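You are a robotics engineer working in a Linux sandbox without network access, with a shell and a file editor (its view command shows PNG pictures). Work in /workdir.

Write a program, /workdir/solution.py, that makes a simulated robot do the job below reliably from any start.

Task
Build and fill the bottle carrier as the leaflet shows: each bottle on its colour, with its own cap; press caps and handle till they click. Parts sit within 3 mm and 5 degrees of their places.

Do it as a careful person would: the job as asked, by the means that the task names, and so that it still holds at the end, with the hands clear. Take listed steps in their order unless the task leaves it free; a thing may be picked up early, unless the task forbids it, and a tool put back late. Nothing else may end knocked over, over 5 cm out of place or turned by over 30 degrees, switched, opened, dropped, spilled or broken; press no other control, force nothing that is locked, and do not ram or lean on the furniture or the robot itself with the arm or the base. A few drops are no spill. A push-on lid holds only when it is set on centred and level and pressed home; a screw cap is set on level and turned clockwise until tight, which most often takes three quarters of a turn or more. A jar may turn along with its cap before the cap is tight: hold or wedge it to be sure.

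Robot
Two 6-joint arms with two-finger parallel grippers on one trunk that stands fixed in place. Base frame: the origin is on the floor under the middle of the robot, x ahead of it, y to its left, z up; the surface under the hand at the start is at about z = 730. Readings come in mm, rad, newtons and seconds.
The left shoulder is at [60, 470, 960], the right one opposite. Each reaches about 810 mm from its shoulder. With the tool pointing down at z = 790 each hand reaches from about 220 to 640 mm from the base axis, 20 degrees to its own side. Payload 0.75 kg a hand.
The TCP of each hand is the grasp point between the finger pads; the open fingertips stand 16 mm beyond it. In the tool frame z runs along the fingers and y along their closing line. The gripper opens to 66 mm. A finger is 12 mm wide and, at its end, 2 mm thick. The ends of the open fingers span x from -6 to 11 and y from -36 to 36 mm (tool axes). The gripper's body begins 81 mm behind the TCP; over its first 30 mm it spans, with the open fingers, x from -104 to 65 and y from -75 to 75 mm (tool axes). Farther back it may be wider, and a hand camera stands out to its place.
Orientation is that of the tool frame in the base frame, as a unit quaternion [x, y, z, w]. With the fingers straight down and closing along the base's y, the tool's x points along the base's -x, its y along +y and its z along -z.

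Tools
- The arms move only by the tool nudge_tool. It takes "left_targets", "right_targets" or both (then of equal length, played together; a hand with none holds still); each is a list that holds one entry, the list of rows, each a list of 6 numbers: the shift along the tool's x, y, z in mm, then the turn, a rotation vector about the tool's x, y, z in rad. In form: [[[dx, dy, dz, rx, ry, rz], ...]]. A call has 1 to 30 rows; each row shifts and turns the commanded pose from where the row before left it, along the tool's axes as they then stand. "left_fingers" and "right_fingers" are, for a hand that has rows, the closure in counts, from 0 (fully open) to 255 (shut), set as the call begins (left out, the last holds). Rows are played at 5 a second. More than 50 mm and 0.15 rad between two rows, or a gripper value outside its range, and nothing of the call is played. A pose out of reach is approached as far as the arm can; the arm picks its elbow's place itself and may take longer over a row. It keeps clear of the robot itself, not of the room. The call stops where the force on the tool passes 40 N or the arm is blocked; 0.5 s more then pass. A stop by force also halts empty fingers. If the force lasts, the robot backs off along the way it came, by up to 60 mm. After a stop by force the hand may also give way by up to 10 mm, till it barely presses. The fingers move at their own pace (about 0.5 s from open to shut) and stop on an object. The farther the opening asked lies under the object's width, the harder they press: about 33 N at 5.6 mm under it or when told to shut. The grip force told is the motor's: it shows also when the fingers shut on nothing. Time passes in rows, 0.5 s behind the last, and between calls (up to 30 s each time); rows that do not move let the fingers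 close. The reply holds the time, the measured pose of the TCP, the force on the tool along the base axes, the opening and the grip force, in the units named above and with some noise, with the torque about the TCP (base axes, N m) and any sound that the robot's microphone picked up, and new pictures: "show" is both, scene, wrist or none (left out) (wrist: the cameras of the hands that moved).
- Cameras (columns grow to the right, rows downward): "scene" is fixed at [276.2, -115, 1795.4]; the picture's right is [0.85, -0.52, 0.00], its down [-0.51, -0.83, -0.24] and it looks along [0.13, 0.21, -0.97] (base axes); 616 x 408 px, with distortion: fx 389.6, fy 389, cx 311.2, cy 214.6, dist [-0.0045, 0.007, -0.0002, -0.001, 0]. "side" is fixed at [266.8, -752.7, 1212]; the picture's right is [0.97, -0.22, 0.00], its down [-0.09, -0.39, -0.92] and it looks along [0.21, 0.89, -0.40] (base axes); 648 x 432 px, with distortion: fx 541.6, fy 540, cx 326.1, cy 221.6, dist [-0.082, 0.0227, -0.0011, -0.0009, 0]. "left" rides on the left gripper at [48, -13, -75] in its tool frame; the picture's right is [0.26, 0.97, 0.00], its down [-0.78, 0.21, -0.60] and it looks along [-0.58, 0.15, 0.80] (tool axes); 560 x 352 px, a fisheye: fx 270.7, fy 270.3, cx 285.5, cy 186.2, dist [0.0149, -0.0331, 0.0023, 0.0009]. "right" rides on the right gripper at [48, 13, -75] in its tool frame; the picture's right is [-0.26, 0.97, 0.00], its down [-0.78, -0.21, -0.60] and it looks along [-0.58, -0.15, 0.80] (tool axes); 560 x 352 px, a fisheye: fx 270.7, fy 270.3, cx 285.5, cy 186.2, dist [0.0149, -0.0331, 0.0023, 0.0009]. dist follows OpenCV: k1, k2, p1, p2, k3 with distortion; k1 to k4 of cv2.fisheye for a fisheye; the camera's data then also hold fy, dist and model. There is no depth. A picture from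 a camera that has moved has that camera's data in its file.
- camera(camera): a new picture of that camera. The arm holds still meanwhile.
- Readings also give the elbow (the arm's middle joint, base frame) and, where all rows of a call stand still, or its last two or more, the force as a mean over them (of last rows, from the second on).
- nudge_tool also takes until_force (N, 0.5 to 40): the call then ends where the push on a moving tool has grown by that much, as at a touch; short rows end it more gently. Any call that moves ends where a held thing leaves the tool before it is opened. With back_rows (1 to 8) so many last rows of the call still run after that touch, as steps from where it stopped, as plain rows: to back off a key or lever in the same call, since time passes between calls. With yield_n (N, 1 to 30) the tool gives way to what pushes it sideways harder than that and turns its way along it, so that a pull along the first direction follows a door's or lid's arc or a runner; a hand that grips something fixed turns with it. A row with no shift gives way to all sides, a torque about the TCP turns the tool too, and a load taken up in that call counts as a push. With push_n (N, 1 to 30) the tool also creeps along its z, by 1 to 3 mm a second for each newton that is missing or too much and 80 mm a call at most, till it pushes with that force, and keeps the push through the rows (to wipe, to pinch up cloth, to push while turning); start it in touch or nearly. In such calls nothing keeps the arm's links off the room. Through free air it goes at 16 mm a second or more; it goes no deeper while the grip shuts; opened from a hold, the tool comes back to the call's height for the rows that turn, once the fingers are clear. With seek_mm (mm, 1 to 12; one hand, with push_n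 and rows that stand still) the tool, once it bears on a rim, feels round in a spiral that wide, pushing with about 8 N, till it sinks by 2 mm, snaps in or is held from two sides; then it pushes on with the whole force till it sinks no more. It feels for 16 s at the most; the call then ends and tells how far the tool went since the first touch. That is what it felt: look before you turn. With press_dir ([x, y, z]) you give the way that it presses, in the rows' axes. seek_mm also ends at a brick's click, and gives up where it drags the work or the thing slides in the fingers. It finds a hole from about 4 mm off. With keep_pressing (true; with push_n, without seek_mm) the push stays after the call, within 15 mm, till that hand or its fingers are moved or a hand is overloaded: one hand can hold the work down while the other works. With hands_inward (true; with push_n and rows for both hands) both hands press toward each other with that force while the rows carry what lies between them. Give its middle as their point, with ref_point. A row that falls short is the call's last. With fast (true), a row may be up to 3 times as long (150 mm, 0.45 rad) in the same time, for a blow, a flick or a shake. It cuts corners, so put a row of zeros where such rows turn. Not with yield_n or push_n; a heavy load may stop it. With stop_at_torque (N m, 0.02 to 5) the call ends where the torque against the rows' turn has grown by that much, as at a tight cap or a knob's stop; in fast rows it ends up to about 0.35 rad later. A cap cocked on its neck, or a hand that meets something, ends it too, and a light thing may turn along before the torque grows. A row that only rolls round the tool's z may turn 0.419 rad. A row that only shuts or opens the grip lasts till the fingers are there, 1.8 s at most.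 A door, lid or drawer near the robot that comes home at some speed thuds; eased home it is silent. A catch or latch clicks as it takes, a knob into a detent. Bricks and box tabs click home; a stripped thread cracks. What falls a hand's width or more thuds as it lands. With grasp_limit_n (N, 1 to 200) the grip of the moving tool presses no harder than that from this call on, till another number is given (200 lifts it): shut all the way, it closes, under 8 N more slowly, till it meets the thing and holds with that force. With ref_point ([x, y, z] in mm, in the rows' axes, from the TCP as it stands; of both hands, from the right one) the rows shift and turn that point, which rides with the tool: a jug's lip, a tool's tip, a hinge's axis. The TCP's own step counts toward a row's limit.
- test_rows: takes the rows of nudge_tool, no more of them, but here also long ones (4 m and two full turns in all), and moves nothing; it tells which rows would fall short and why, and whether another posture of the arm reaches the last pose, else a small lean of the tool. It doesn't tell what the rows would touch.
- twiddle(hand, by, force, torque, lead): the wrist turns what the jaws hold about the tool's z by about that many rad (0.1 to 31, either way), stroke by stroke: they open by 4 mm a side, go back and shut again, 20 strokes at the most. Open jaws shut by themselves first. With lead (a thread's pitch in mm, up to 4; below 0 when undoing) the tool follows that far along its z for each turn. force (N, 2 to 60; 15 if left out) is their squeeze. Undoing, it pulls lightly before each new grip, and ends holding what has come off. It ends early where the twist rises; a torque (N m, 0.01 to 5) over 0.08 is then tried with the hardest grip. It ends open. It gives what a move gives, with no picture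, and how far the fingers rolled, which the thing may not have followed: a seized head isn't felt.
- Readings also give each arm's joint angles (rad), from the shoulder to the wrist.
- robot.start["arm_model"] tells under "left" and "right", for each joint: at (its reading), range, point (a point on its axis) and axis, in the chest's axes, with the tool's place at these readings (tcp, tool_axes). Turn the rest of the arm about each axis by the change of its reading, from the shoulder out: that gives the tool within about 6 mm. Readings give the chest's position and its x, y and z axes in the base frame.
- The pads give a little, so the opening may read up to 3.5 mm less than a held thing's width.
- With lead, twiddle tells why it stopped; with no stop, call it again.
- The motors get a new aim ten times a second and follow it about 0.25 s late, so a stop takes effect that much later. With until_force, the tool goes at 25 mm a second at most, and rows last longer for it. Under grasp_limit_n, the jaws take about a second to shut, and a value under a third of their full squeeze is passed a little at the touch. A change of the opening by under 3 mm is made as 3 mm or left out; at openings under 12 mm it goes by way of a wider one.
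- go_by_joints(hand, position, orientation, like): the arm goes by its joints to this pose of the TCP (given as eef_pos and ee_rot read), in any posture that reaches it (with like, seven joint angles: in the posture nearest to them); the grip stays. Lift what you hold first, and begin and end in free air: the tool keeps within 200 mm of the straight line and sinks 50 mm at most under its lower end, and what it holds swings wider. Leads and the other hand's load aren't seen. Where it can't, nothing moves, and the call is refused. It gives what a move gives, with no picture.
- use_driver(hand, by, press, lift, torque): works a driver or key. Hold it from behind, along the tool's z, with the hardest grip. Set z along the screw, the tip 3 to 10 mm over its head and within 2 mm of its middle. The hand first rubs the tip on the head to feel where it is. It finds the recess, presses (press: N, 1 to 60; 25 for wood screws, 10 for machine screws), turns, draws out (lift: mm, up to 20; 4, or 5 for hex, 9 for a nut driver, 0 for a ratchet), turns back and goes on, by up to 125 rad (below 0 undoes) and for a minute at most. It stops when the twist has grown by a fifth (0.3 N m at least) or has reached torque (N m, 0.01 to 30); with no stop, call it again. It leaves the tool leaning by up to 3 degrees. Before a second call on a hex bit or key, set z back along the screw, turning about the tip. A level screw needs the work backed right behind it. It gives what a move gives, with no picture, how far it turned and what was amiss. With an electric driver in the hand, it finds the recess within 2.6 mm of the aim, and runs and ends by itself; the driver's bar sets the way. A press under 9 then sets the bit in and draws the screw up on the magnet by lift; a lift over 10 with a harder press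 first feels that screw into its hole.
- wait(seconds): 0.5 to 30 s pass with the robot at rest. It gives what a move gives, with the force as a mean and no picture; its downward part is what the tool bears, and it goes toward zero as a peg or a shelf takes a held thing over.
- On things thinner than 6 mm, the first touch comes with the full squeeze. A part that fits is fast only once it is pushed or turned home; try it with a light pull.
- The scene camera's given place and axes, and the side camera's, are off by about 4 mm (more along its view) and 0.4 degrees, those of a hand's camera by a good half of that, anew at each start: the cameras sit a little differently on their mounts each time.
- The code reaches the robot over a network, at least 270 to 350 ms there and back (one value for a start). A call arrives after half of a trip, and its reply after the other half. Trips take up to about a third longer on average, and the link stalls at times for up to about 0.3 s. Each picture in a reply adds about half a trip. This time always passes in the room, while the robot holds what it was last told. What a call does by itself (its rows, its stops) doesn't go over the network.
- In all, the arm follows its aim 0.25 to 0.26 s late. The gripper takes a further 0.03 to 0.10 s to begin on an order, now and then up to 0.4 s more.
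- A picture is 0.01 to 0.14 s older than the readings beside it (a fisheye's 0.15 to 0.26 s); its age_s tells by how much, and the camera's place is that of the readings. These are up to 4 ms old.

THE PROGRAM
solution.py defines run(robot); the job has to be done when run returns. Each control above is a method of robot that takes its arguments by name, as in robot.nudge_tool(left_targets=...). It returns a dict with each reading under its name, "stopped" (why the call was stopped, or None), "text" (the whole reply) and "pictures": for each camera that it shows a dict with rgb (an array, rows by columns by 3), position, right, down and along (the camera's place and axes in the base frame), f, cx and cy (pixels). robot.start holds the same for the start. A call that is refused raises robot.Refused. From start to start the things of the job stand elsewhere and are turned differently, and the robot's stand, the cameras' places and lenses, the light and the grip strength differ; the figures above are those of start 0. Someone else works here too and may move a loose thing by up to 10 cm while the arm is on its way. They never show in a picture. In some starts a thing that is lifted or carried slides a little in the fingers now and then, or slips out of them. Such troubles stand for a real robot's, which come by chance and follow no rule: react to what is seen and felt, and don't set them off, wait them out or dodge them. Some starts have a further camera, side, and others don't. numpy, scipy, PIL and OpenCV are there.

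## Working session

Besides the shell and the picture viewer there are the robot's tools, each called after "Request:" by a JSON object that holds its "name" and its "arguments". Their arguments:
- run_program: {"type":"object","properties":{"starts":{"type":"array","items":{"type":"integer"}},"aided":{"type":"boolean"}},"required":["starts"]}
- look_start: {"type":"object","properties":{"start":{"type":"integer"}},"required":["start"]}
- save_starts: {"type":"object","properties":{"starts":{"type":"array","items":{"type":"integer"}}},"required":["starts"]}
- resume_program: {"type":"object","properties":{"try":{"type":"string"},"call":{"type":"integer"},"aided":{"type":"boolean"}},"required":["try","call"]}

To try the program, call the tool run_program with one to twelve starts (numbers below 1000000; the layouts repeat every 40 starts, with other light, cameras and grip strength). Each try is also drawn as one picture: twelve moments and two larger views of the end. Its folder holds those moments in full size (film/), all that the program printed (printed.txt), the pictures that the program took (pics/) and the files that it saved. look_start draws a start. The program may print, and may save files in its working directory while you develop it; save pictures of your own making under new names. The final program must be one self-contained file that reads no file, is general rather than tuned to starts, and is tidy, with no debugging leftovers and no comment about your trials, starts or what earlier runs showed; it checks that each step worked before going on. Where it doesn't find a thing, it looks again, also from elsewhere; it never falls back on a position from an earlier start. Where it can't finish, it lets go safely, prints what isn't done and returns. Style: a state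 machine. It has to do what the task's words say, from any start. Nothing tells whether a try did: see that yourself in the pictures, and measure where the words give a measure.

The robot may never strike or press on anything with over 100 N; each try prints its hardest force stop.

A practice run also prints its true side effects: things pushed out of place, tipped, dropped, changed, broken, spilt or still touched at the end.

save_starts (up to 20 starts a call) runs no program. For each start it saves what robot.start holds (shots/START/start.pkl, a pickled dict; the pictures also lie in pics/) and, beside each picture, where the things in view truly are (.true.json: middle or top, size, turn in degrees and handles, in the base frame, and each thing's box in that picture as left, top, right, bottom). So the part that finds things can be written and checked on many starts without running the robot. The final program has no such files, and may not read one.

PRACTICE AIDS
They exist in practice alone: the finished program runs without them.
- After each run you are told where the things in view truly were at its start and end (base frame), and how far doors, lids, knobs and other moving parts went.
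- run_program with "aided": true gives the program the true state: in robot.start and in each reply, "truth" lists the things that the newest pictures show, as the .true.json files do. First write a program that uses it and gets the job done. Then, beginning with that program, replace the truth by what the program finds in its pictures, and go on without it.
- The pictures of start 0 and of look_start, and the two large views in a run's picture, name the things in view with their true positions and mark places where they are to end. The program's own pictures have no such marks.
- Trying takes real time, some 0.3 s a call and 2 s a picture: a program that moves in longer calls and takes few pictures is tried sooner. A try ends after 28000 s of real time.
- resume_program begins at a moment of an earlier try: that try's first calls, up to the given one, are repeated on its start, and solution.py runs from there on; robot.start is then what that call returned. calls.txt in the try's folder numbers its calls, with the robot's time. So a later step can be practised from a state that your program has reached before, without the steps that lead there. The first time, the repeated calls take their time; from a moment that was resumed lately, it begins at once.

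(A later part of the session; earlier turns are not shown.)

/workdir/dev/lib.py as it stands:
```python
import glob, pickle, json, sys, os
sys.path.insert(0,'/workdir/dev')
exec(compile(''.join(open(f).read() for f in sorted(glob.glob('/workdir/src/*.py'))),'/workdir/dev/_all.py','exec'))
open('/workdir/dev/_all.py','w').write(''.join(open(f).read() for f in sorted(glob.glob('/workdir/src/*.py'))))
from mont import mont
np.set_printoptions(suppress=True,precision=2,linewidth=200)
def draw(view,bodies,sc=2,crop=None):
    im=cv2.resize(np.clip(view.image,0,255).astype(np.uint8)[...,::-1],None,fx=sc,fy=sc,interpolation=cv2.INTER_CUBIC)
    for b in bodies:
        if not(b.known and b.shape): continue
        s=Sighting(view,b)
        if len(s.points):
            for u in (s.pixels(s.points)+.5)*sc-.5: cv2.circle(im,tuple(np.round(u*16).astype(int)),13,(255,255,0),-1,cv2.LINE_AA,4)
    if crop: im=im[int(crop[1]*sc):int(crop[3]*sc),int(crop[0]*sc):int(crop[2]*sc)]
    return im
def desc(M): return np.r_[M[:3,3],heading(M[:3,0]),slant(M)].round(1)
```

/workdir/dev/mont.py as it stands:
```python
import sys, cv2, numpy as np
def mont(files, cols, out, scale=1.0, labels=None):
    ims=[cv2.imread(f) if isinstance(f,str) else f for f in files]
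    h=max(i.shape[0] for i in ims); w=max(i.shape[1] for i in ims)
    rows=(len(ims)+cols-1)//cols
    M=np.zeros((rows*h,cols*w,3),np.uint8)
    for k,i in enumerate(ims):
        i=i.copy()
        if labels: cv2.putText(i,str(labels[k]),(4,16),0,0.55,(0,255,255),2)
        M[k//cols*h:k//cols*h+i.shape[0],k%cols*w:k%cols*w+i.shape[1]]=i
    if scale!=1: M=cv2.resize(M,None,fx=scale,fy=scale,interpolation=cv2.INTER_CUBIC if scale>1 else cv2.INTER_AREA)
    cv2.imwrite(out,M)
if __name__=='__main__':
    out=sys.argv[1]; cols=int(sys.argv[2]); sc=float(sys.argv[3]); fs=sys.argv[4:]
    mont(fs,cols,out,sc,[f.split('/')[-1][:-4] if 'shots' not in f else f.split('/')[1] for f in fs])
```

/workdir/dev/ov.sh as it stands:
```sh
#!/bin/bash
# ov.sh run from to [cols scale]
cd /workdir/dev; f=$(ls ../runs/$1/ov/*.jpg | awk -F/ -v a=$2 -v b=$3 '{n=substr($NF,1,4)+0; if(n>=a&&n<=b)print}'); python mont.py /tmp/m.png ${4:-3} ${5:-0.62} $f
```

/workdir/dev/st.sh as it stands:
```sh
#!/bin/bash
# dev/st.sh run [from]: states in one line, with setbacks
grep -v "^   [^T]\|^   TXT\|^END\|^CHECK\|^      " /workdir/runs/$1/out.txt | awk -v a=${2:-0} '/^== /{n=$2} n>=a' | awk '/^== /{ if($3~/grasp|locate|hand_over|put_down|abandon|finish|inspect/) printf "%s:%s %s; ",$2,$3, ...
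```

View /tmp/m.png

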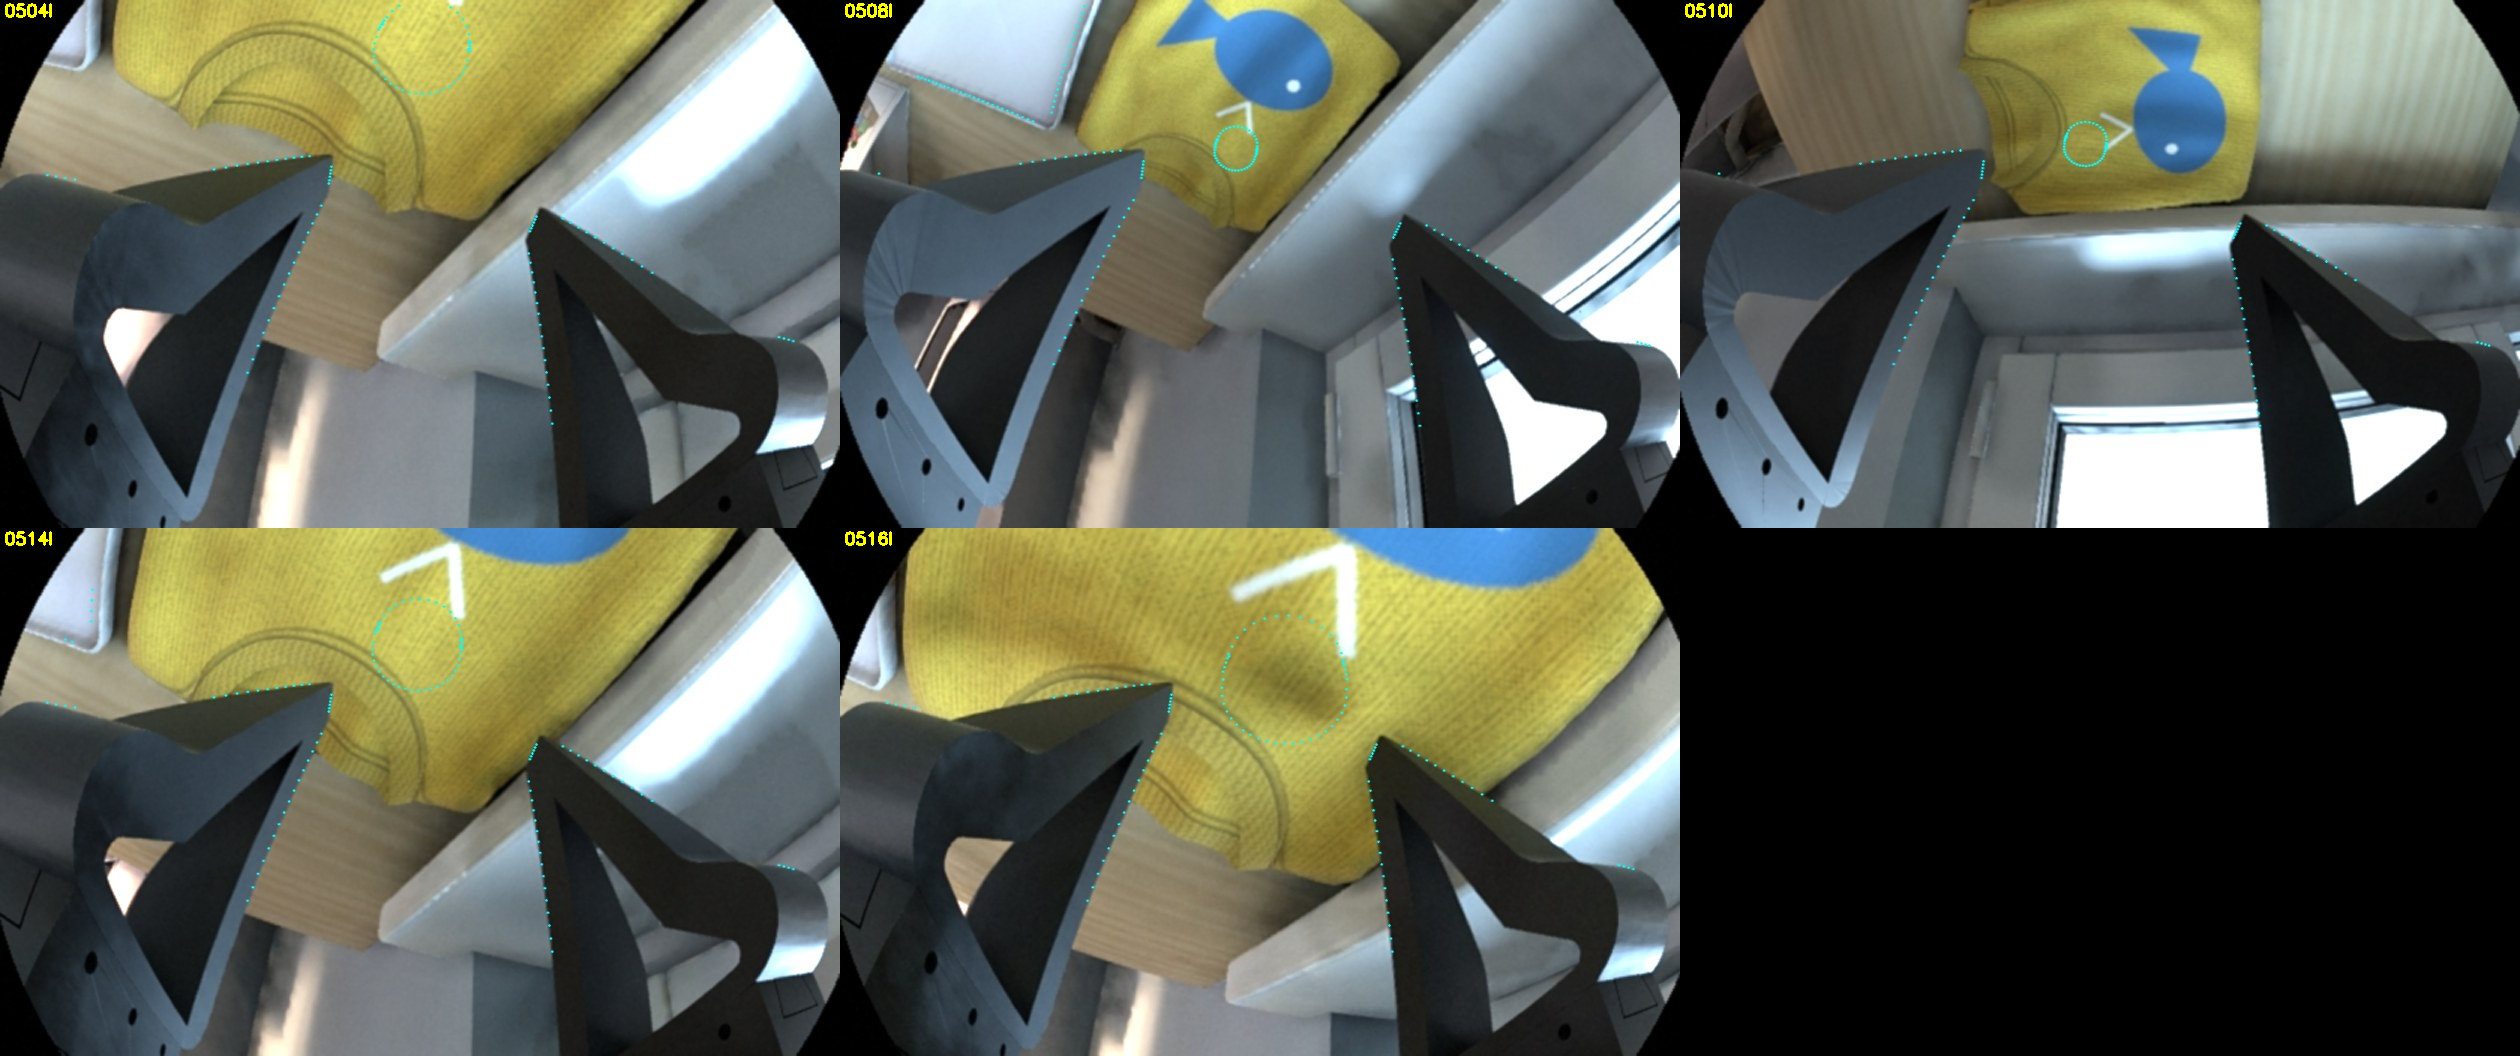

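```bash
cd /workdir; cat src/c_belief.py
```

```text
# ---------------------------------------------------------------------------------------------------- belief

class Body:
    """A rigid thing, placed relative to its parent. It owns six entries of the belief."""

    def __init__(self, belief, name, shape=None, parent=None, local=None, doubt=None):
        self.belief, self.name, self.shape, self.parent = belief, name, shape, parent
        self.local = local
        self.span = belief.add(self, spread() if doubt is None else doubt)

    @property
    def known(self):
        return self.local is not None and (self.parent is None or self.parent.known)

    def pose(self):
        return self.parent.pose() @ self.local if self.parent else self.local

    @contextmanager
    def ignored(self):
        """Takes the body out of the belief for a while."""
        local, self.local = self.local, None
        try:
            yield
        finally:
            self.local = local

    def rides(self, other):
        return self.parent is not None and (self.parent is other or self.parent.rides(other))

    def load(self):
        """The body and all that rides on it."""
        return [body for body in self.belief.solids() if body is self or body.rides(self)]

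    def middle(self):
        return apply(self.pose(), self.shape.bounds()[0])

    def pieces(self):
        """The bodies whose edges together tell where this one is."""
        return [self]

    def motions(self):
        """The small motion of the body in the base frame for each entry of the belief."""
        out = self.parent.motions() if self.parent else np.zeros((6, len(self.belief.cov)))
        out[:, self.span] += adjoint(self.pose())
        return out

    def corrected(self, step):
        return self.local @ screw(step)

    def loosen(self, doubt, axes=None):
        """Allows that the body has moved a little, along and about the given axes or level ones at its origin."""
        pose = self.pose()
        lever = adjoint(inv(pose) @ (shift(*pose[:3, 3]) if axes is None else axes)) * doubt
        self.belief.cov[self.span, self.span] += lever @ lever.T

    def reset(self, parent, local, doubt):
        """Forgets what was known of the body's place."""
        self.parent, self.local = parent, local
        self.belief.cov[self.span] = self.belief.cov[:, self.span] = 0
        self.loosen(doubt)

    def attach(self, parent):
        """Leaves the body where it is, to move with another parent from now on."""
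        pose, motions = self.pose(), self.motions()
        self.parent, self.local = parent, inv(parent.pose()) @ pose if parent else pose
        change = np.eye(len(self.belief.cov))
        change[self.span] = adjoint(inv(pose)) @ (motions - parent.motions() if parent else motions)
        self.belief.cov = change @ self.belief.cov @ change.T


class View:
    """A picture, made ready for finding edges and colours in it."""

    def __init__(self, picture, camera):
        self.lens, self.camera = picture, camera
        rgb = picture["rgb"].astype(np.float32)
        self.image = cv2.GaussianBlur(rgb * (190 / np.percentile(rgb.max(2), 85)), (0, 0), 0.6)
        self.hsv = cv2.cvtColor(self.image, cv2.COLOR_RGB2HSV)
        dx, dy = cv2.Sobel(self.image, -1, 1, 0) / 8, cv2.Sobel(self.image, -1, 0, 1) / 8
        xx, xy, yy = (dx * dx).sum(2), (dx * dy).sum(2), (dy * dy).sum(2)
        self.grain = np.dstack([xx - yy, 2 * xy]) / (xx + yy + 60)[..., None]
        self.maps = {}

    def project(self, points):
        """Pixels of points given in the camera's own axes."""
        x, y, z = np.moveaxis(points, -1, 0)
        k = self.lens["dist"]
        if self.lens["model"] == "fisheye":
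            radius = np.hypot(x, y) + 1e-9
            angle = np.minimum(np.arctan2(radius, z), 1.45)
            scale = angle * np.polyval([*k[3::-1], 1], angle ** 2) / radius
            u, v = x * scale, y * scale
        else:
            x, y = np.clip([x, y] / np.maximum(z, 1), -1.5, 1.5)
            square = x * x + y * y
            scale = np.polyval([k[4], k[1], k[0], 1], square)
            u = x * scale + 2 * k[2] * x * y + k[3] * (square + 2 * x * x)
            v = y * scale + 2 * k[3] * x * y + k[2] * (square + 2 * y * y)
        return np.stack([self.lens["f"] * u + self.lens["cx"], self.lens["fy"] * v + self.lens["cy"]], -1)

    def pixels(self, points):
        return self.project(apply(inv(self.camera.pose()), points))

    def slopes(self, points):
        """How the points' pixels move with a small motion in the base frame: n x 2 x 6."""
        moved = self.pixels(points[:, None] + np.r_[np.zeros((1, 3)), 0.05 * np.eye(3)])
        slope = (moved[:, 1:] - moved[:, :1]).swapaxes(1, 2) / 0.05
        return np.concatenate([slope, np.cross(points[:, None], slope)], 2)

    def inside(self, pixels):
        height, width = self.image.shape[:2]
        framed = ((pixels > 3) & (pixels < [width - 4, height - 4])).all(-1)
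        if self.lens["model"] == "fisheye":
            framed &= norm(pixels - [self.lens["cx"], self.lens["cy"]], axis=-1) < self.lens["f"]
        return framed

    def colour(self, name):
        """The saturation of the pixels that have this hue."""
        if name not in self.maps:
            hue, width = HUES[name]
            match = np.exp(-0.5 * (wrap(self.hsv[..., 0] - hue) / width) ** 2)
            self.maps[name] = match * self.hsv[..., 1] * np.clip(self.hsv[..., 2] / 25 - 1, 0, 1)
        return self.maps[name]

    def directions(self, blur):
        """Edges as vectors of twice their normal's angle, smeared so wide."""
        if blur not in self.maps:
            self.maps[blur] = smear(self.grain, blur)
        return self.maps[blur]

    def nearest_edges(self, pixels, normals, reach):
        """For each pixel the offset along its normal of the best edge within reach, and that edge's strength."""
        offsets = np.arange(-reach - 1, reach + 1.01, 0.5)
        across = pixels[:, None] + offsets[:, None] * normals[:, None]
        tangents = normals[:, None, ::-1] * [1, -1]
        profile = sum(sample(self.image, across + side * tangents, cv2.INTER_CUBIC) for side in (-1.5, 0, 1.5)) / 3
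        strength = norm(profile[:, 2:] - profile[:, :-2], axis=2)
        before, here, after = strength[:, :-2], strength[:, 1:-1], strength[:, 2:]
        offsets = offsets[2:-2]
        merit = np.where((here >= before) & (here > after), np.sqrt(here) * np.exp(-(offsets / reach) ** 2), 0)
        best = np.arange(len(pixels)), merit.argmax(1)
        fraction = 0.25 * (before - after)[best] / np.minimum((before - 2 * here + after)[best], -1e-6)
        return offsets[best[1]] + np.clip(fraction, -0.5, 0.5), np.where(merit[best] > 0, here[best], 0)


def smear(grain, blur):
    return cv2.GaussianBlur(grain, (0, 0), blur) * np.hypot(1, blur / 1.5)


def sample(image, pixels, method=cv2.INTER_LINEAR):
    if not pixels.size:
        return np.zeros(pixels.shape[:2] + image.shape[2:])
    return cv2.remap(image, pixels.astype(np.float32), None, method)


class Sighting:
    """The edges and colour patches of one body that one view should show."""

    def __init__(self, view, body):
        self.view, self.body = view, body
        pose, eye = body.pose(), view.camera.pose()[:3, 3]
        points, directions = body.shape.outline(apply(inv(pose), eye))
        shown = body.belief.visible(view, apply(pose, points), body)
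        pixels = view.pixels(apply(pose, points))
        tangents = view.pixels(apply(pose, points + directions)) - pixels
        shown &= norm(tangents, axis=1) > 0.3 * view.lens["f"] / norm(apply(pose, points) - eye, axis=1)
        self.points, self.normals = points[shown], unit(tangents[shown])[:, ::-1] * [1, -1]
        self.patches = []
        for colour, points, weight in body.shape.patches:
            shown = body.belief.visible(view, apply(pose, points), body, solid=False)
            if shown.any():
                self.patches.append((colour, points[shown], weight / len(points)))

    def motions(self):
        return self.body.motions() - self.view.camera.motions()

    def pixels(self, points, motions=None):
        """Where the points show, also after each of some small motions."""
        points = apply(self.body.pose(), points)
        pixels = self.view.pixels(points)
        if motions is None:
            return pixels
        return pixels + (motions @ self.view.slopes(points).reshape(-1, 6).T).reshape(len(motions), -1, 2)

    def merit(self, motions, blur):
        """How well the picture agrees with the body after each of the small motions."""
        x, y = self.normals.T
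        found = sample(self.view.directions(blur), self.pixels(self.points, motions))
        total = (found * np.c_[x * x - y * y, 2 * x * y]).sum(2).mean(1)
        for colour, points, weight in self.patches:
            total += weight * sample(self.view.colour(colour), self.pixels(points, motions)).sum(1)
        return total

    def hue(self):
        """How well the picture shows the colour that the body is known by."""
        for colour, points, weight in self.patches:
            if colour == self.body.shape.colour and weight > 0:
                return sample(self.view.colour(colour), self.pixels(points)[None]).mean()
        return 1.0


class Belief:
    """All bodies and the joint covariance of the errors in their poses."""

    def __init__(self):
        self.bodies = []
        self.cov = np.zeros((0, 0))
        self.random = np.random.default_rng(0)

    def add(self, body, doubt):
        span = slice(len(self.cov), len(self.cov) + 6)
        self.bodies.append(body)
        self.cov = np.pad(self.cov, (0, 6))
        self.cov[span, span] = np.diag(np.square(doubt))
        return span

    def solids(self, skip=()):
        return [body for body in self.bodies if body.shape and body.known and body not in skip]

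    def visible(self, view, points, owner, solid=True):
        """Which points of a body the view shows, clear of the outlines of other bodies."""
        shown = view.inside(view.pixels(points))
        eye = view.camera.pose()[:3, 3]
        for body in self.solids(() if solid else (owner,)):
            if shown.any():
                back = inv(body.pose())
                margin = -0.4 if body is owner else 1.2
                shown[shown] = ~body.shape.hides(apply(back, eye), apply(back, points[shown]), margin)
        return shown

    def exposure(self, body, view):
        """The share of the body that is in the picture with nothing else before it."""
        core = 0.7 * body.shape.skin + 0.3 * body.shape.skin.mean(0)
        return self.visible(view, apply(body.pose(), core), body, solid=False).mean()

    def save(self):
        return self.cov.copy(), [(body.parent, body.local) for body in self.bodies]

    def restore(self, saved):
        self.cov = saved[0].copy()
        for body, (parent, local) in zip(self.bodies, saved[1]):
            body.parent, body.local = parent, local

    def best_of(self, poses, fit):
        """Makes a fit from each of the poses and keeps the one with the most merit, if any has some."""
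        before, best = self.save(), (0, None)
        for pose in poses:
            if (merit := fit(pose)) > best[0]:
                best = merit, self.save()
            self.restore(before)
        self.restore(best[1] or before)
        return best[1] is not None

    def correct(self, step):
        for body in self.bodies:
            if body.known:
                body.local = body.corrected(step[body.span])

    def likeliest(self, sightings):
        """Draws errors from the belief and narrows them down to the one that best explains the pictures."""
        motions = np.vstack([sighting.motions() for sighting in sightings])
        scale = np.tile([1, 1, 1, 200, 200, 200], len(sightings))[:, None]
        variances, axes = np.linalg.eigh((scale * motions) @ self.cov @ (scale * motions).T)
        keep = variances > 1e-3
        basis = self.cov @ (scale * motions).T @ axes[:, keep] / np.sqrt(variances[keep])
        draws = self.random.standard_normal((1500, keep.sum()))
        shares = np.sqrt([len(sighting.points) for sighting in sightings])
        for _ in range(7):
            moves = np.split(draws @ (motions @ basis).T, len(sightings), 1)
            width = max(np.median(norm(s.pixels(s.points[::5], m[:50]).std(0), axis=1))
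                        for s, m in zip(sightings, moves))
            blur = 6.0 if width > 16 else 3.5 if width > 7 else 2.0 if width > 3 else 1.0
            merit = np.average([s.merit(m, blur) for s, m in zip(sightings, moves)], 0, shares)
            elite = draws[np.argsort(0.004 * (draws ** 2).sum(1) - merit)[:25]]
            if width < 1.5:
                break
            noise = self.random.standard_normal((500, len(elite))) @ (elite - elite.mean(0)) / len(elite) ** 0.5
            draws = np.r_[elite, elite[self.random.integers(10, size=500)] + 0.6 * noise]
        return basis @ elite[:5].mean(0)

    def observe(self, body, views, least=0.45):
        """Fits the body to the pictures. Returns the share of its edges that matched; a poor fit changes nothing."""
        def sight():
            return [s for s in (Sighting(*pair) for pair in product(views, body.pieces())) if len(s.points) >= 12]

        saved, sightings = self.save(), sight()
        if not sightings:
            return None
        total = self.likeliest(sightings)
        self.correct(total)
        for reach in (4.0, 3.0, 2.0, 1.5):
            if reach > 2:
                sightings = sight() or sightings
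            matches = []
            for s in sightings:
                pixels = s.pixels(s.points)
                offsets, strength = s.view.nearest_edges(pixels, s.normals, reach)
                matches.append((pixels + offsets[:, None] * s.normals, np.clip(strength / 8 - 0.3, 0, 1)))
            for _ in range(2):
                information, pull, hits = 0, 0, []
                for s, (targets, trust) in zip(sightings, matches):
                    points = apply(s.body.pose(), s.points)
                    pixels = s.view.pixels(points)
                    misses = ((targets - pixels) * s.normals).sum(1)
                    rows = (s.view.slopes(points) * s.normals[..., None]).sum(1)
                    noise = 0.4 ** 2 + 0.25 ** 2 * (rows[:, :3] ** 2).sum(1)
                    weights = trust / (1 + (3 * misses / reach) ** 2) / noise * min(1, 40 / len(points))
                    bias = np.c_[0.2 * s.normals, 0.003 * ((pixels - pixels.mean(0)) * s.normals).sum(1)]
                    terms = np.c_[rows, misses]
                    shared = bias.T * weights @ terms
                    sums = terms.T * weights @ terms - shared.T @ inv(bias.T * weights @ bias + np.eye(3)) @ shared
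                    motions = s.motions()
                    information = information + motions.T @ sums[:6, :6] @ motions
                    pull = pull + motions.T @ sums[:6, 6]
                    hits.append((abs(misses) < 0.9) & (trust > 0.15))
                cov = np.linalg.solve(np.eye(len(total)) + self.cov @ information, self.cov)
                step = cov @ (pull + information @ total) - total
                self.correct(step)
                total += step
        self.cov = (cov + cov.T) / 2
        quality = np.concatenate(hits).mean() * min(1, max(s.hue() for s in sightings) / 0.25)
        if quality < least:
            self.restore(saved)
        return quality

    def discover(self, body, view, pose, doubt):
        """Puts the body where a picture roughly shows it, which ties its errors to those of that camera."""
        body.reset(None, pose, spread())
        body.loosen(doubt, shift(*body.middle()))
        rows = view.slopes(apply(pose, body.shape.skin)).reshape(-1, 6) @ (body.motions() - view.camera.motions())
        information = rows.T @ rows / len(rows) * 6 / 5.0 ** 2
        self.cov = np.linalg.solve(np.eye(len(self.cov)) + self.cov @ information, self.cov)

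    def distance(self, points, skip=()):
        """How far each point is from the nearest body."""
        return np.min([body.shape.distance(apply(inv(body.pose()), points)) for body in self.solids(skip)], 0)

    def clearance(self, movers, poses, skip=()):
        """The least distance from the other bodies of shapes that ride on a frame, for each pose of that frame."""
        least = np.full(len(poses), 60.0)
        for shape, offset in movers:
            middle, radius = shape.bounds()
            for body in self.solids(skip):
                relative = inv(body.pose()) @ np.asarray(poses) @ offset
                near = body.shape.distance(relative[:, :3] @ np.r_[middle, 1]) < radius + least
                for i in np.flatnonzero(near):
                    least[i] = min(least[i], body.shape.distance(apply(relative[i], shape.skin)).min(),
                                   shape.distance(apply(inv(relative[i]), body.shape.skin)).min())
        return least
```

```bash
cd /workdir; cat src/f_search.py; dev/ov.sh 040_start20 212 213 2 1.3
```

```text
# ---------------------------------------------------------------------------------------------------- searching

FARTHEST = 670.0  # beyond this x the arms cannot pick anything up


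def placed(points, poses):
    return points @ poses[:, :3, :3].swapaxes(1, 2) + poses[:, None, :3, 3]


def grid(x, y, step, heights, yaws=(0,)):
    """Upright poses all over a patch of the table."""
    cells = np.array(list(product(np.arange(*x, step), np.arange(*y, step), heights)))
    poses = np.repeat([turn("z", yaw) for yaw in yaws], len(cells), 0)
    poses[:, :3, 3] = np.tile(cells, (len(yaws), 1))
    return poses


def peaks(body, poses, merits, count, apart, least):
    """The best poses of the body that are so far apart."""
    corners = body.shape.skin[:: len(body.shape.skin) // 4]
    marks = placed(np.r_[corners * [0, 0, 1] if isinstance(body, Round) else corners, [(0, 0, 30)]], poses)
    merits, best = merits.copy(), []
    while len(best) < count and merits.max(initial=0) > least:
        best.append(merits.argmax())
        merits[norm(marks - marks[best[-1]], axis=2).max(1) < apart] = 0
    return poses[best]


class Clues:
    """What one picture says for and against each of very many poses of a body."""

    def __init__(self, view, body):
        self.view, self.body, self.shape, self.belief = view, body, body.shape, body.belief
        self.eye = view.camera.pose()[:3, 3]
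        self.colours = {name: cv2.GaussianBlur(view.colour(name), (0, 0), 2) for name, _, _ in body.shape.patches}
        self.unexplained = np.ones(view.grain.shape[:2], np.float32)
        for other in self.belief.solids():
            sighting = Sighting(view, other)
            for pixel, (x, y) in zip(sighting.pixels(sighting.points), 3 * sighting.normals):
                cv2.line(self.unexplained, *np.round([pixel + (y, -x), pixel - (y, -x)]).astype(int), 0, 4)
        self.edges = {blur: smear(view.grain * self.unexplained[..., None], blur) for blur in (3.5, 2.0)}

    def in_sight(self, points):
        """Which points the picture shows, and not in front of a larger thing of the body's colour."""
        shown = self.belief.visible(self.view, points, self.body, solid=False)
        for other in self.belief.solids():
            if self.shape.colour and other.shape.colour == self.shape.colour:
                if other.shape.bounds()[1] > self.shape.bounds()[1]:
                    back = inv(other.pose())
                    shown &= ~other.shape.hides(apply(back, self.eye), apply(back, 2 * points - self.eye), 10)
        return shown

    def plain(self, poses):
        """At which poses most of the body shows. A flat one must not be seen edge-on, as any line would suit it."""
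        middle = self.shape.bounds()[0]
        core = placed(0.7 * self.shape.skin[:: len(self.shape.skin) // 24] + 0.3 * middle, poses)
        facing = abs((unit(placed(middle[None], poses)[:, 0] - self.eye) * poses[:, :3, 1]).sum(1))
        shown = self.in_sight(core.reshape(-1, 3)).reshape(len(poses), -1).mean(1) > 0.5
        return shown & (isinstance(self.body, Round) | (facing > 0.2))

    def tint(self, poses):
        """How well the colours suit each pose."""
        return sum(weight * sample(self.colours[name], self.view.pixels(placed(points, poses))).mean(1)
                   for name, points, weight in self.shape.patches)

    def contour(self, poses, blur, count):
        """How well so many points of the outline suit the edges that no other body explains."""
        relative = (inv(self.view.camera.pose()) @ poses).astype(np.float32)
        points, directions = self.shape.sketch(inv(relative)[:, :3, 3], count)
        pixels = self.view.project(placed(points, relative))
        x, y = np.moveaxis(unit(self.view.project(placed(points + directions, relative)) - pixels), -1, 0)
        agreement = (sample(self.edges[blur], pixels) * np.dstack([y * y - x * x, -2 * x * y])).sum(2)
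        return np.clip(agreement, -0.1, 0.35).mean(1)

    def own_points(self):
        """For each point of the outline at the believed pose, whether no other body explains it."""
        sighting = Sighting(self.view, self.body)
        return sample(self.unexplained, sighting.pixels(sighting.points)[None])[0]

    def by_colour(self, poses):
        """The likeliest of the poses, by their colours alone."""
        blocks = [block[self.in_sight(placed(self.shape.bounds()[0][None], block)[:, 0])]
                  for block in np.array_split(poses, len(poses) // 8000 + 1)]
        poses, merits = np.concatenate(blocks), np.concatenate([self.tint(block) for block in blocks])
        likely = merits > merits.max(initial=0) / 3
        return peaks(self.body, poses[likely], merits[likely], 3, 30, 0.1)


class Rummage:
    """The search in several pictures at once for a part that may lie in any way."""

    def __init__(self, views, part):
        self.part, self.belief = part, part.belief
        self.middle, self.radius = part.shape.bounds()
        self.clues = [Clues(view, part) for view in views]

    def spots(self, place, reach):
        """Spots in view within reach of a place, on the table or on other things."""
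        step = min(self.radius / 5, 10)
        spots = grid(*(place[:2, None] + [-reach, reach]), step, TABLE + np.array([3, 28, 52, 68, 108]))
        above = self.belief.distance(spots[:, :3, 3] + [0, 0, 8])
        spots = spots[(above > -4) & (above < 16 + self.radius / 5) & (spots[:, 0, 3] < FARTHEST)]
        return spots[np.any([clues.in_sight(spots[:, :3, 3] + [0, 0, self.radius / 3]) for clues in self.clues], 0)]

    def merits(self, poses, blur, count):
        return sum(clues.contour(poses, blur, count) + 0.3 * clues.tint(poses) for clues in self.clues)

    def plausible(self, poses):
        """Which poses are within reach and in plain view, bear on something and do not reach far into it."""
        points = placed(self.part.shape.skin[:: len(self.part.shape.skin) // 24], poses)
        gaps = self.belief.distance(points.reshape(-1, 3), self.part.load()).reshape(len(poses), -1).min(1)
        plain = np.any([clues.plain(poses) for clues in self.clues], 0)
        return plain & (points[..., 0].mean(1) < FARTHEST) & (gaps > -14) & (gaps < 20)

    def sift(self, spots, rest, yaws):
        """The poses, of those in which the part rests so on one of the spots, that suit a rough outline best."""
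        points = apply(rest, self.part.shape.skin)
        foot = *(points.min(0) + points.max(0))[:2] / 2, points[:, 2].min()
        blocks = [spots @ (turn("z", yaw) @ inv(shift(*foot)) @ rest) for yaw in yaws]
        merits = np.concatenate([self.merits(block, 3.5, 28) for block in blocks])
        best = np.argsort(-merits)[:3000]
        poses = np.concatenate(blocks)[best]
        return peaks(self.part, poses, merits[best] * self.plausible(poses), 60, self.radius / 4, 0.05)

    def polish(self, poses):
        """Lets the poses wander to where they suit better, and returns the best few."""
        for blur, size in ((3.5, 1), (3.5, 0.6), (2.0, 0.4), (2.0, 0.25), (2.0, 0.15)):
            steps = size * spread(6, 6, 8, 8) * self.belief.random.standard_normal((60, 6))
            nudges = shift(*self.middle) @ np.array([np.eye(4), *map(screw, steps)]) @ shift(*-self.middle)
            merits = np.array([self.merits(poses @ nudge, blur, 60) for nudge in nudges])
            poses = poses @ nudges[merits.argmax(0)]
        count = 2 + 9 // len(self.part.rests)
        return peaks(self.part, poses, merits.max(0) * self.plausible(poses), count, self.radius / 5, 0.1)

    def likeliest(self, place, reach):
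        """The likeliest poses within reach of a place, for each way in which the part may rest."""
        spots = self.spots(place, reach)
        sifted = [self.sift(spots, *rest) for rest in self.part.rests if len(spots)]
        return [pose for poses in sifted if len(poses) for pose in self.polish(poses)]

    def evidence(self):
        """How many points of the outline speak for the part's believed pose."""
        own = np.concatenate([clues.own_points() for clues in self.clues])
        return own.sum() * (2 * own.sum() > len(own) and self.plausible(self.part.pose()[None])[0])
```

View /tmp/m.png

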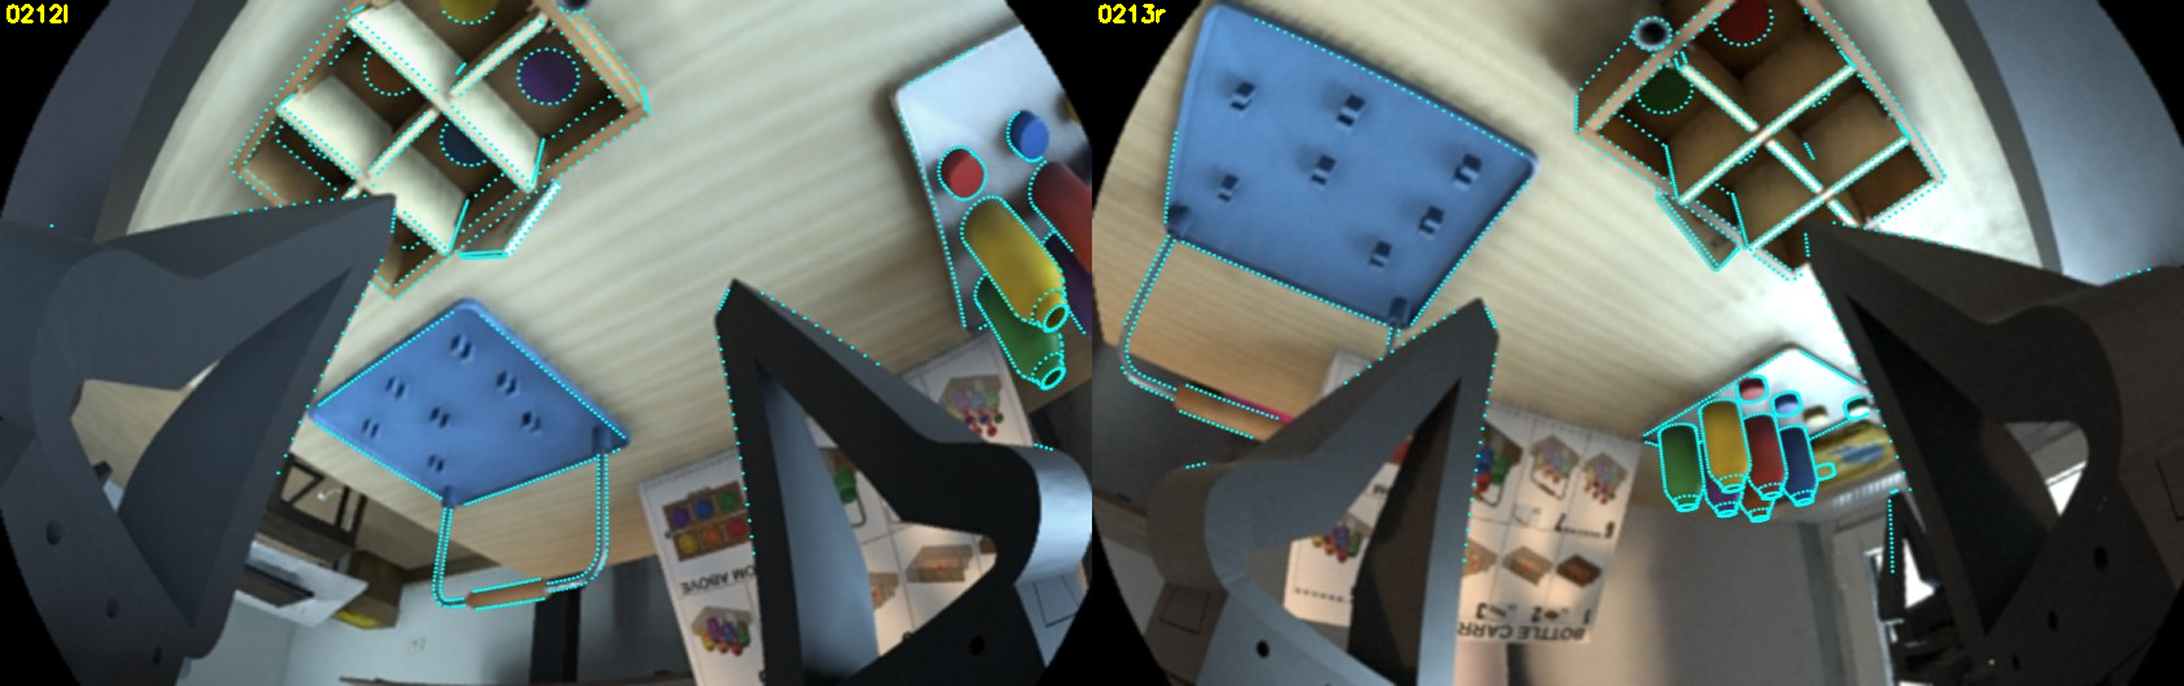

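```bash
cd /workdir; grep -n "patch" src/b_shapes.py; sed -n '/^def cap_shape/,/^def /p;/^def bottle_shape/,/^def /p' src/b_shapes.py; dev/st.sh 040_start10 560; grep "^CHECK" runs/040_start10/out.txt | tail -22
```

```text
29:        self.patches = []
77:    def patch(self, colour, points, weight):
79:        self.patches.append((colour, np.asarray(points, float), weight))
152:        shape.patch(colour, circle((*dot, FLOOR), 9, 5), 1 / 6)
153:        shape.patch(colour, circle((*dot, FLOOR), 25, 6), -1 / 9)
154:    shape.patch("wood", field((-32, 32), (-33, 33), FLOOR, (2, 3)), 0.2)
186:    shape.patch("orange", circle((0, 22.2, 0), 4, 4)[:, [0, 2, 1]], 0.6)
187:    shape.patch("orange", circle((0, 22.2, 0), 17, 6)[:, [0, 2, 1]], -0.6)
207:    shape.patch(colour, np.vstack(inside), 1)
208:    shape.patch(colour, np.r_[circle((0, 0, 115), 45, 8), circle((0, 0, -5), 45, 8)], -0.8)
221:    shape.patch(colour, np.r_[circle((0, 0, CAP_TOP), 12, 8), circle((0, 0, 5), 12, 8)], 1)
222:    shape.patch(colour, circle((0, 0, 8), 30, 12), -1)
241:    shape.patch("wood", field((-40, 40), (0, 0), HANDLE_HEIGHT, (7, 1)), 0.3)
264:    shape.patch("blue", field((-115, 115), (-132, 70), TRAY_FLOOR, (7, 7)), 1)
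265:    shape.patch("blue", np.r_[field((-145, 145), (-135, 75), TRAY_FLOOR, (2, 6)),
def bottle_shape(colour):
    shape = Shape(colour)
    for (low, low_radius), (high, high_radius) in pairwise(BOTTLE):
        shape.tube((0, 0, low), (0, 0, high), low_radius, high_radius, 4)
    shape.tube((0, 0, 97), (0, 0, BOTTLE_TOP - 2), NECK_RADIUS, NECK_RADIUS, 2.5)
    shape.ring((0, 0, 0), 25, 32)
    shape.ring((0, 0, BOTTLE[-1][0]), BOTTLE[-1][1], 16)
    shape.ring((0, 0, BOTTLE_TOP), 12.4, 24, rounded=True)
    shape.ring((0, 0, BOTTLE_TOP), 11, 28)
    shape.barrel(0, 0, BOTTLE)
    shape.barrel(0, 0, [(95, NECK_RADIUS), (BOTTLE_TOP - 2, NECK_RADIUS), (BOTTLE_TOP - 0.2, 12.4)])
    inside = [circle((0, 0, z), radius, 6) for z, radius in ((25, 18), (50, 18), (78, 18), (98, 10))]
    shape.patch(colour, np.vstack(inside), 1)
    shape.patch(colour, np.r_[circle((0, 0, 115), 45, 8), circle((0, 0, -5), 45, 8)], -0.8)
    return shape


CAP_RADIUS, CAP_TOP = 17.3, 15.5


def cap_shape(colour):
def cap_shape(colour):
    shape = Shape(colour)
    shape.ring((0, 0, CAP_TOP - 0.1), 16.7, 40, rounded=True)
    shape.ring((0, 0, 0), CAP_RADIUS - 0.2, 32)
    shape.tube((0, 0, 0), (0, 0, CAP_TOP - 1), CAP_RADIUS, CAP_RADIUS, 3)
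    shape.barrel(0, 0, [(0, CAP_RADIUS), (CAP_TOP - 2, CAP_RADIUS), (CAP_TOP - 0.1, 16.7)])
    shape.patch(colour, np.r_[circle((0, 0, CAP_TOP), 12, 8), circle((0, 0, 5), 12, 8)], 1)
    shape.patch(colour, circle((0, 0, 8), 30, 12), -1)
    return shape


HANDLE_HEIGHT = 148.0


def handle_shape():
563:grasp gre; <FAULT green cap rim> 619:grasp blu; 661:inspect blu; 668:grasp pur; 688:inspect pur; 695:grasp han; <FAULT handle rim> 758:inspect han; 767:finish ora; <Not done: orange bottle> 
CHECK name plate True False [ 0.  0.  0. -0. -0. -0.] 
CHECK green bottle True False [-0.6 -1.3 -0.   0.   0.  -0. ] 
CHECK purple bottle True False [-0.4 -0.6 -0.   0.   0.   0. ] 
CHECK orange bottle True False [ 0.1 -0.9 -0.   0.   0.   0. ] 
CHECK yellow bottle True False [ 0.2 -0.2 -0.  -0.   0.  -0. ] 
CHECK red bottle True False [-0.3 -0.2 -0.  -0.  -0.   0. ] 
CHECK blue bottle True False [ 0.6  0.5  0.  -0.   0.  -0. ] 
CHECK purple cap True False [ 0.   0.   1.3  0.2  0.8 -0. ] [-1.3 -1.7 -0. ]
CHECK purple cap True True [0. 0. 0. 0. 0. 0.] [-1.  -1.5 -0. ]
CHECK red cap True False [ 0.   0.1  1.1 -0.1  0.7  0. ] [-0.7  0.2  0. ]
CHECK red cap True True [ 0.  0.  0. -0.  0.  0.] [-0.5  0.3  0. ]
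CHECK orange cap True False [-0.1 -0.2  0.9 -0.3  1.2  0. ] [-0.2 -2.  -0. ]
CHECK orange cap True True [ 0. -0. -0. -0.  0.  0.] [ 0.1 -2.  -0. ]
CHECK yellow cap True False [ 0.2 -0.1  1.3  0.9  1.6 -0. ] [ 0.4 -0.5 -0. ]
CHECK yellow cap True True [ 0. -0.  0.  0.  0.  0.] [ 1.2 -0.3 -0. ]
CHECK green cap True False [ 0.1  0.2  0.9 -0.1  1.9  0. ] [-0.6 -1.   0. ]
CHECK green cap True True [ 0.  0.  0. -0.  0.  0.] [-0.6 -0.8  0. ]
CHECK blue cap True False [ 0.  -0.   1.2 -0.7 -0.4 -0. ] [0.9 0.9 0. ]
CHECK blue cap True True [ 0.  0. -0. -0.  0.  0.] [1.  1.1 0. ]
CHECK purple bottle True False [-1.  -0.4  0.  -0.   0.   0. ] 
CHECK handle False False [-0.8  1.7  2.5  0.8 -0.3 -0. ] 
CHECK handle True True [ 0.  0.  0.  0.  0. -0.] 
```

```bash
cd /workdir; dev/st.sh 040_start24 80; cat dev/faults.py
```

```text
87:grasp lon; 119:grasp sho; 152:grasp sho; <FAULT short divider drop> <release: the short divider is not where it was left> 189:locate sho; <choose: there is no room to take the short divider> 256:locate sho; 372:grasp sho; <grasp: something is in the way of the left hand> <recover: the left arm did not get where it was sent> 388:locate sho; <locate: the left arm fell short> 401:locate sho; <locate: the left arm fell short> 403:locate sho; <locate: the left arm did not get where it was sent> 405:locate sho; <locate: the left arm fell short> 407:locate sho; <locate: the left arm fell short> 409:locate sho; <locate: the left arm fell short> 411:locate sho; <locate: the left arm fell short> 413:locate sho; <locate: the left arm fell short> 415:locate sho; <locate: the left arm fell short> 417:locate sho; <locate: the left arm fell short> 419:locate sho; <locate: the left arm fell short> 421:locate sho; <locate: the left arm fell short> 423:locate sho; <locate: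 the left arm fell short> 425:locate sho; <locate: the left arm fell short> 427:locate sho; <locate: the left arm fell short> 429:locate sho; <locate: the left arm fell short> 431:locate sho; <locate: the left arm fell short> 433:locate sho; <locate: the left arm fell short> 435:locate sho; <locate: the left arm fell short> 437:locate sho; <locate: the left arm fell short> 439:locate sho; <locate: the left arm fell short> 441:abandon sho; 441:finish sho; <Not done: short divider, name plate, red bottle, orange bottle, yellow bottle, green bottle, blue bottle, purple bottle, red cap, > 
OVERLAY=True
FAULT={}
def _fault(p):
    if id(p) not in FAULT:
        odds={Plate:(.35,.4,.25,0),LongDivider:(.15,.2,.15,.5),ShortDivider:(.15,.15,.1,.6),Cap:(.15,0,.1,.75),Handle:(.6,0,.2,.2),Bottle:(0,0,.05,.95)}[type(p)]
        FAULT[id(p)]=str(RNG.choice(['rim','drop','review','none'],p=odds))
        if FAULT[id(p)]!='none': print('FAULT',p.name,FAULT[id(p)])
    return FAULT[id(p)]
_ins=Job.insert
def _insert(self):
    p=self.part; f=_fault(p); way=p.way_in()
    if f=='rim':
        off=shift(y=-4*p.goal[1,1]) if isinstance(p,Plate) else shift(x=6) if isinstance(p,Board) else shift(y=7)
        p.way_in=lambda:[off@w for w in way]
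    if f=='drop': p.way_in=lambda:way[:2]; p.mishaps=3
    try: s=_ins(self)
    finally: p.__dict__.pop('way_in',None)
    if f in('rim','drop') and s!='insert': FAULT[id(p)]='none'
    return s
Job.insert=_insert
_rev=Job.review
def _review(self,p):
    if _fault(p)=='review' and not p.clicked: FAULT[id(p)]='none'; raise Setback('emulated poor review')
    _rev(self,p)
Job.review=_review
```

```bash
cd /workdir; cat dev/err.py; cat dev/ck.py | head -80; grep -n "obs orange bottle" runs/040_start10/out.txt | tail -22; grep "^END" -A12 runs/040_start10/out.txt | head -40
```

```text
"""bottle errors from the reported end positions: each line = start, base x y yaw, then x y of red orange yellow green blue purple"""
import sys,numpy as np
D=np.array([(64.*(i%3-1),33. if i<3 else -33.) for i in range(6)])
for l in sys.stdin:
    v=[float(x) for x in l.split()]
    if not v: continue
    s,bx,by,yaw=v[:4]; P=np.reshape(v[4:],(6,2)); best=None
    def err(a):
        R=np.array([[np.cos(a),-np.sin(a)],[np.sin(a),np.cos(a)]]); return (P-[bx,by])@R-[0,4.5]-D
    e=err(np.radians(yaw)); n=np.linalg.norm(e,axis=1)
    print(int(s),n.round(1),'max',n.max().round(1),'mean',e.mean(0).round(1))
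"""load a checkpoint offline"""
from lib import *
import __main__
def ckload(path):
    st=pickle.load(open(os.path.dirname(path)+'/start.pkl','rb'))
    class Rb: start=st; Refused=KeyError
    import lib
    class U(pickle.Unpickler):
        def persistent_load(s,i): return Rb if i=='robot' else getattr(lib,i[6:])
    return U(open(path,'rb')).load()[0]
def calls(run):
    """{call number: (name,args,reply)}"""
    L=pickle.load(open(run+'/log.pkl','rb')); first=int([l for l in open(run+'/out.txt') if l.startswith('==')][0].split()[1])
    return {first+i:x for i,x in enumerate(L) if i}
def pic_view(job,C,n,mounts={}):
    name=C[n][1]['camera']; a=getattr(job,name); p=C[n][2]['pictures'][name]; st=job.left.robot.start
    m=inv(shift(*a.shoulder)@a.reading(st))@camera_pose(st['pictures'][name])
    a.linkage.angles=a.linkage.solve(shift(*-a.shoulder)@camera_pose(p)@inv(m))
    return View(p,a.camera)
def fresh(j):
    """today's shapes for an old checkpoint"""
    n=Job(j.left.robot)
    for a,b in zip(j.belief.bodies,n.belief.bodies):
        if 'hand' in a.name.split(): a.shape=gripper_shape(round(getattr(j,a.name.split()[0]).width*2)/2)
        else: a.shape=b.shape
    return j

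SKIP=('belief','robot','seat','holds','picks','rim','eye','limbs','span','scene','hear','shape','origin')
def renew(old):
    job=Job(old.left.robot); m={id(a):b for a,b in zip(old.belief.bodies,job.belief.bodies)}; m.update({id(a):b for a,b in zip(old.arms,job.arms)})
    job.belief.cov=old.belief.cov
    for a,b in [*zip(old.belief.bodies,job.belief.bodies),*zip(old.arms,job.arms),(old,job)]:
        for k,v in vars(a).items():
            if k in SKIP or (a is old and isinstance(v,list)) or (k=='opening' and not isinstance(b,Arm)): continue
            setattr(b,k,m.get(id(v),v))
    for a in job.arms: a.hand.shape=gripper_shape(round(a.width*2)/2)
    return job
1375:      obs orange bottle 0541r q=0.94 [ 0.1 -0.  -0.  -0.  -0.  -0. ]
1392:      obs orange bottle 0550r q=0.96 [ 0. -0. -0. -0.  0. -0.]
1416:      obs orange bottle 0563r q=0.95 [ 0. -0.  0.  0.  0.  0.]
1450:      obs orange bottle 0580l q=0.98 [-0.1 -0.1 -0.   0.   0.  -0. ]
1482:      obs orange bottle 0596l q=1.00 [-0.1 -0.   0.   0.   0.  -0. ]
1501:      obs orange bottle 0606l q=0.91 [ 0. -0.  0.  0.  0. -0.]
1523:      obs orange bottle 0618l q=0.85 [ 0. -0.  0. -0.  0.  0.]
1548:      obs orange bottle 0634l q=0.97 [-0.3  0.1 -0.  -0.   0.   0. ]
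1581:      obs orange bottle 0649l q=0.98 [-0.1  0.   0.   0.   0.  -0. ]
1604:      obs orange bottle 0660l q=0.96 [-0.1  0.  -0.  -0.   0.  -0. ]
1623:      obs orange bottle 0665l q=0.95 [-0.1  0.1  0.   0.   0.  -0. ]
1632:      obs orange bottle 0668r q=0.92 [ 0.1 -0.2  0.  -0.  -0.  -0. ]
1644:      obs orange bottle 0673r q=0.94 [-0. -0.  0.  0. -0. -0.]
1652:      obs orange bottle 0675r q=0.89 [ 0.1 -0.   0.   0.  -0.  -0. ]
1661:      obs orange bottle 0679r q=0.90 [ 0. -0. -0. -0.  0. -0.]
1678:      obs orange bottle 0688r q=0.94 [-0. -0.  0.  0. -0. -0.]
1692:      obs orange bottle 0691l q=0.94 [-0.1  0.2  0.   0.   0.   0. ]
1702:      obs orange bottle 0695r q=0.89 [ 0.1 -0.2 -0.  -0.  -0.  -0. ]
1722:      obs orange bottle 0711r q=0.88 [-0.3 -0.2 -0.  -0.   0.   0. ]
1729:      obs orange bottle 0714r q=1.00 [ 0.  -0.1 -0.   0.   0.  -0. ]
1803:      obs orange bottle 0762l q=1.00 [-0.   0.2  0.  -0.   0.   0. ]
1813:      obs orange bottle 0767r q=0.92 [-0.1 -0.2 -0.  -0.  -0.  -0. ]
END left hand [ 298.3  330.7 1000.4  150.   179.7]
END forearm [ 297.9  331.6 1200.2  150.   102.7]
END right hand [ 299.5 -328.9 1000.5 -150.3  179.4]
END forearm [ 299.5 -330.9 1200.3 -152.2  102.6]
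END room [0. 0. 0. 0. 0.]
END carrier [307.4  27.8 730.1 -86.    0.1]
END blue tray [ 521.4 -234.8  730.3  -91.3    0. ]
END white tray [518.9 340.3 730.   -0.1   0. ]
END long divider [307.7  27.8 737.  -86.    0.4]
END short divider [ 305.    60.9  736.8 -176.4    1. ]
END short divider [ 309.3   -4.7  736.9 -176.     0.2]
END name plate [233.6  22.8 741.6 -86.    0.3]
END red bottle [335.4  93.8 737.2 -25.9   0.1]
END orange bottle [337.9  29.3 737.2 -55.9   0.1]
END yellow bottle [344.6 -35.1 737.2 -26.2   0.1]
END green bottle [269.   89.  737.3 -26.    0.1]
END blue bottle [275.3  24.1 737.3 -40.8   0.1]
END purple bottle [278.7 -37.6 737.3 -40.7   0.1]
END red cap [335.8  93.8 833.7   4.1   0.1]
END orange cap [338.1  29.3 833.7 -40.9   0.1]
END yellow cap [344.8 -35.2 833.7 -86.2   0.1]
END green cap [269.2  89.1 833.8 -41.    0.1]
END blue cap [275.5  24.2 833.9 -40.8   0.1]
END purple cap [278.8 -37.6 833.8  34.3   0.1]
END handle [307.4  27.8 754.4 -86.    0.1]
END left [ 0.7 -0.2  0.  -2.4  1.  -4.5] [0.5 1.  0.7]
END right [-0.1 -0.2  0.2 -0.6  1.8 -2.9] [-0.9 -0.8  0.4]
```

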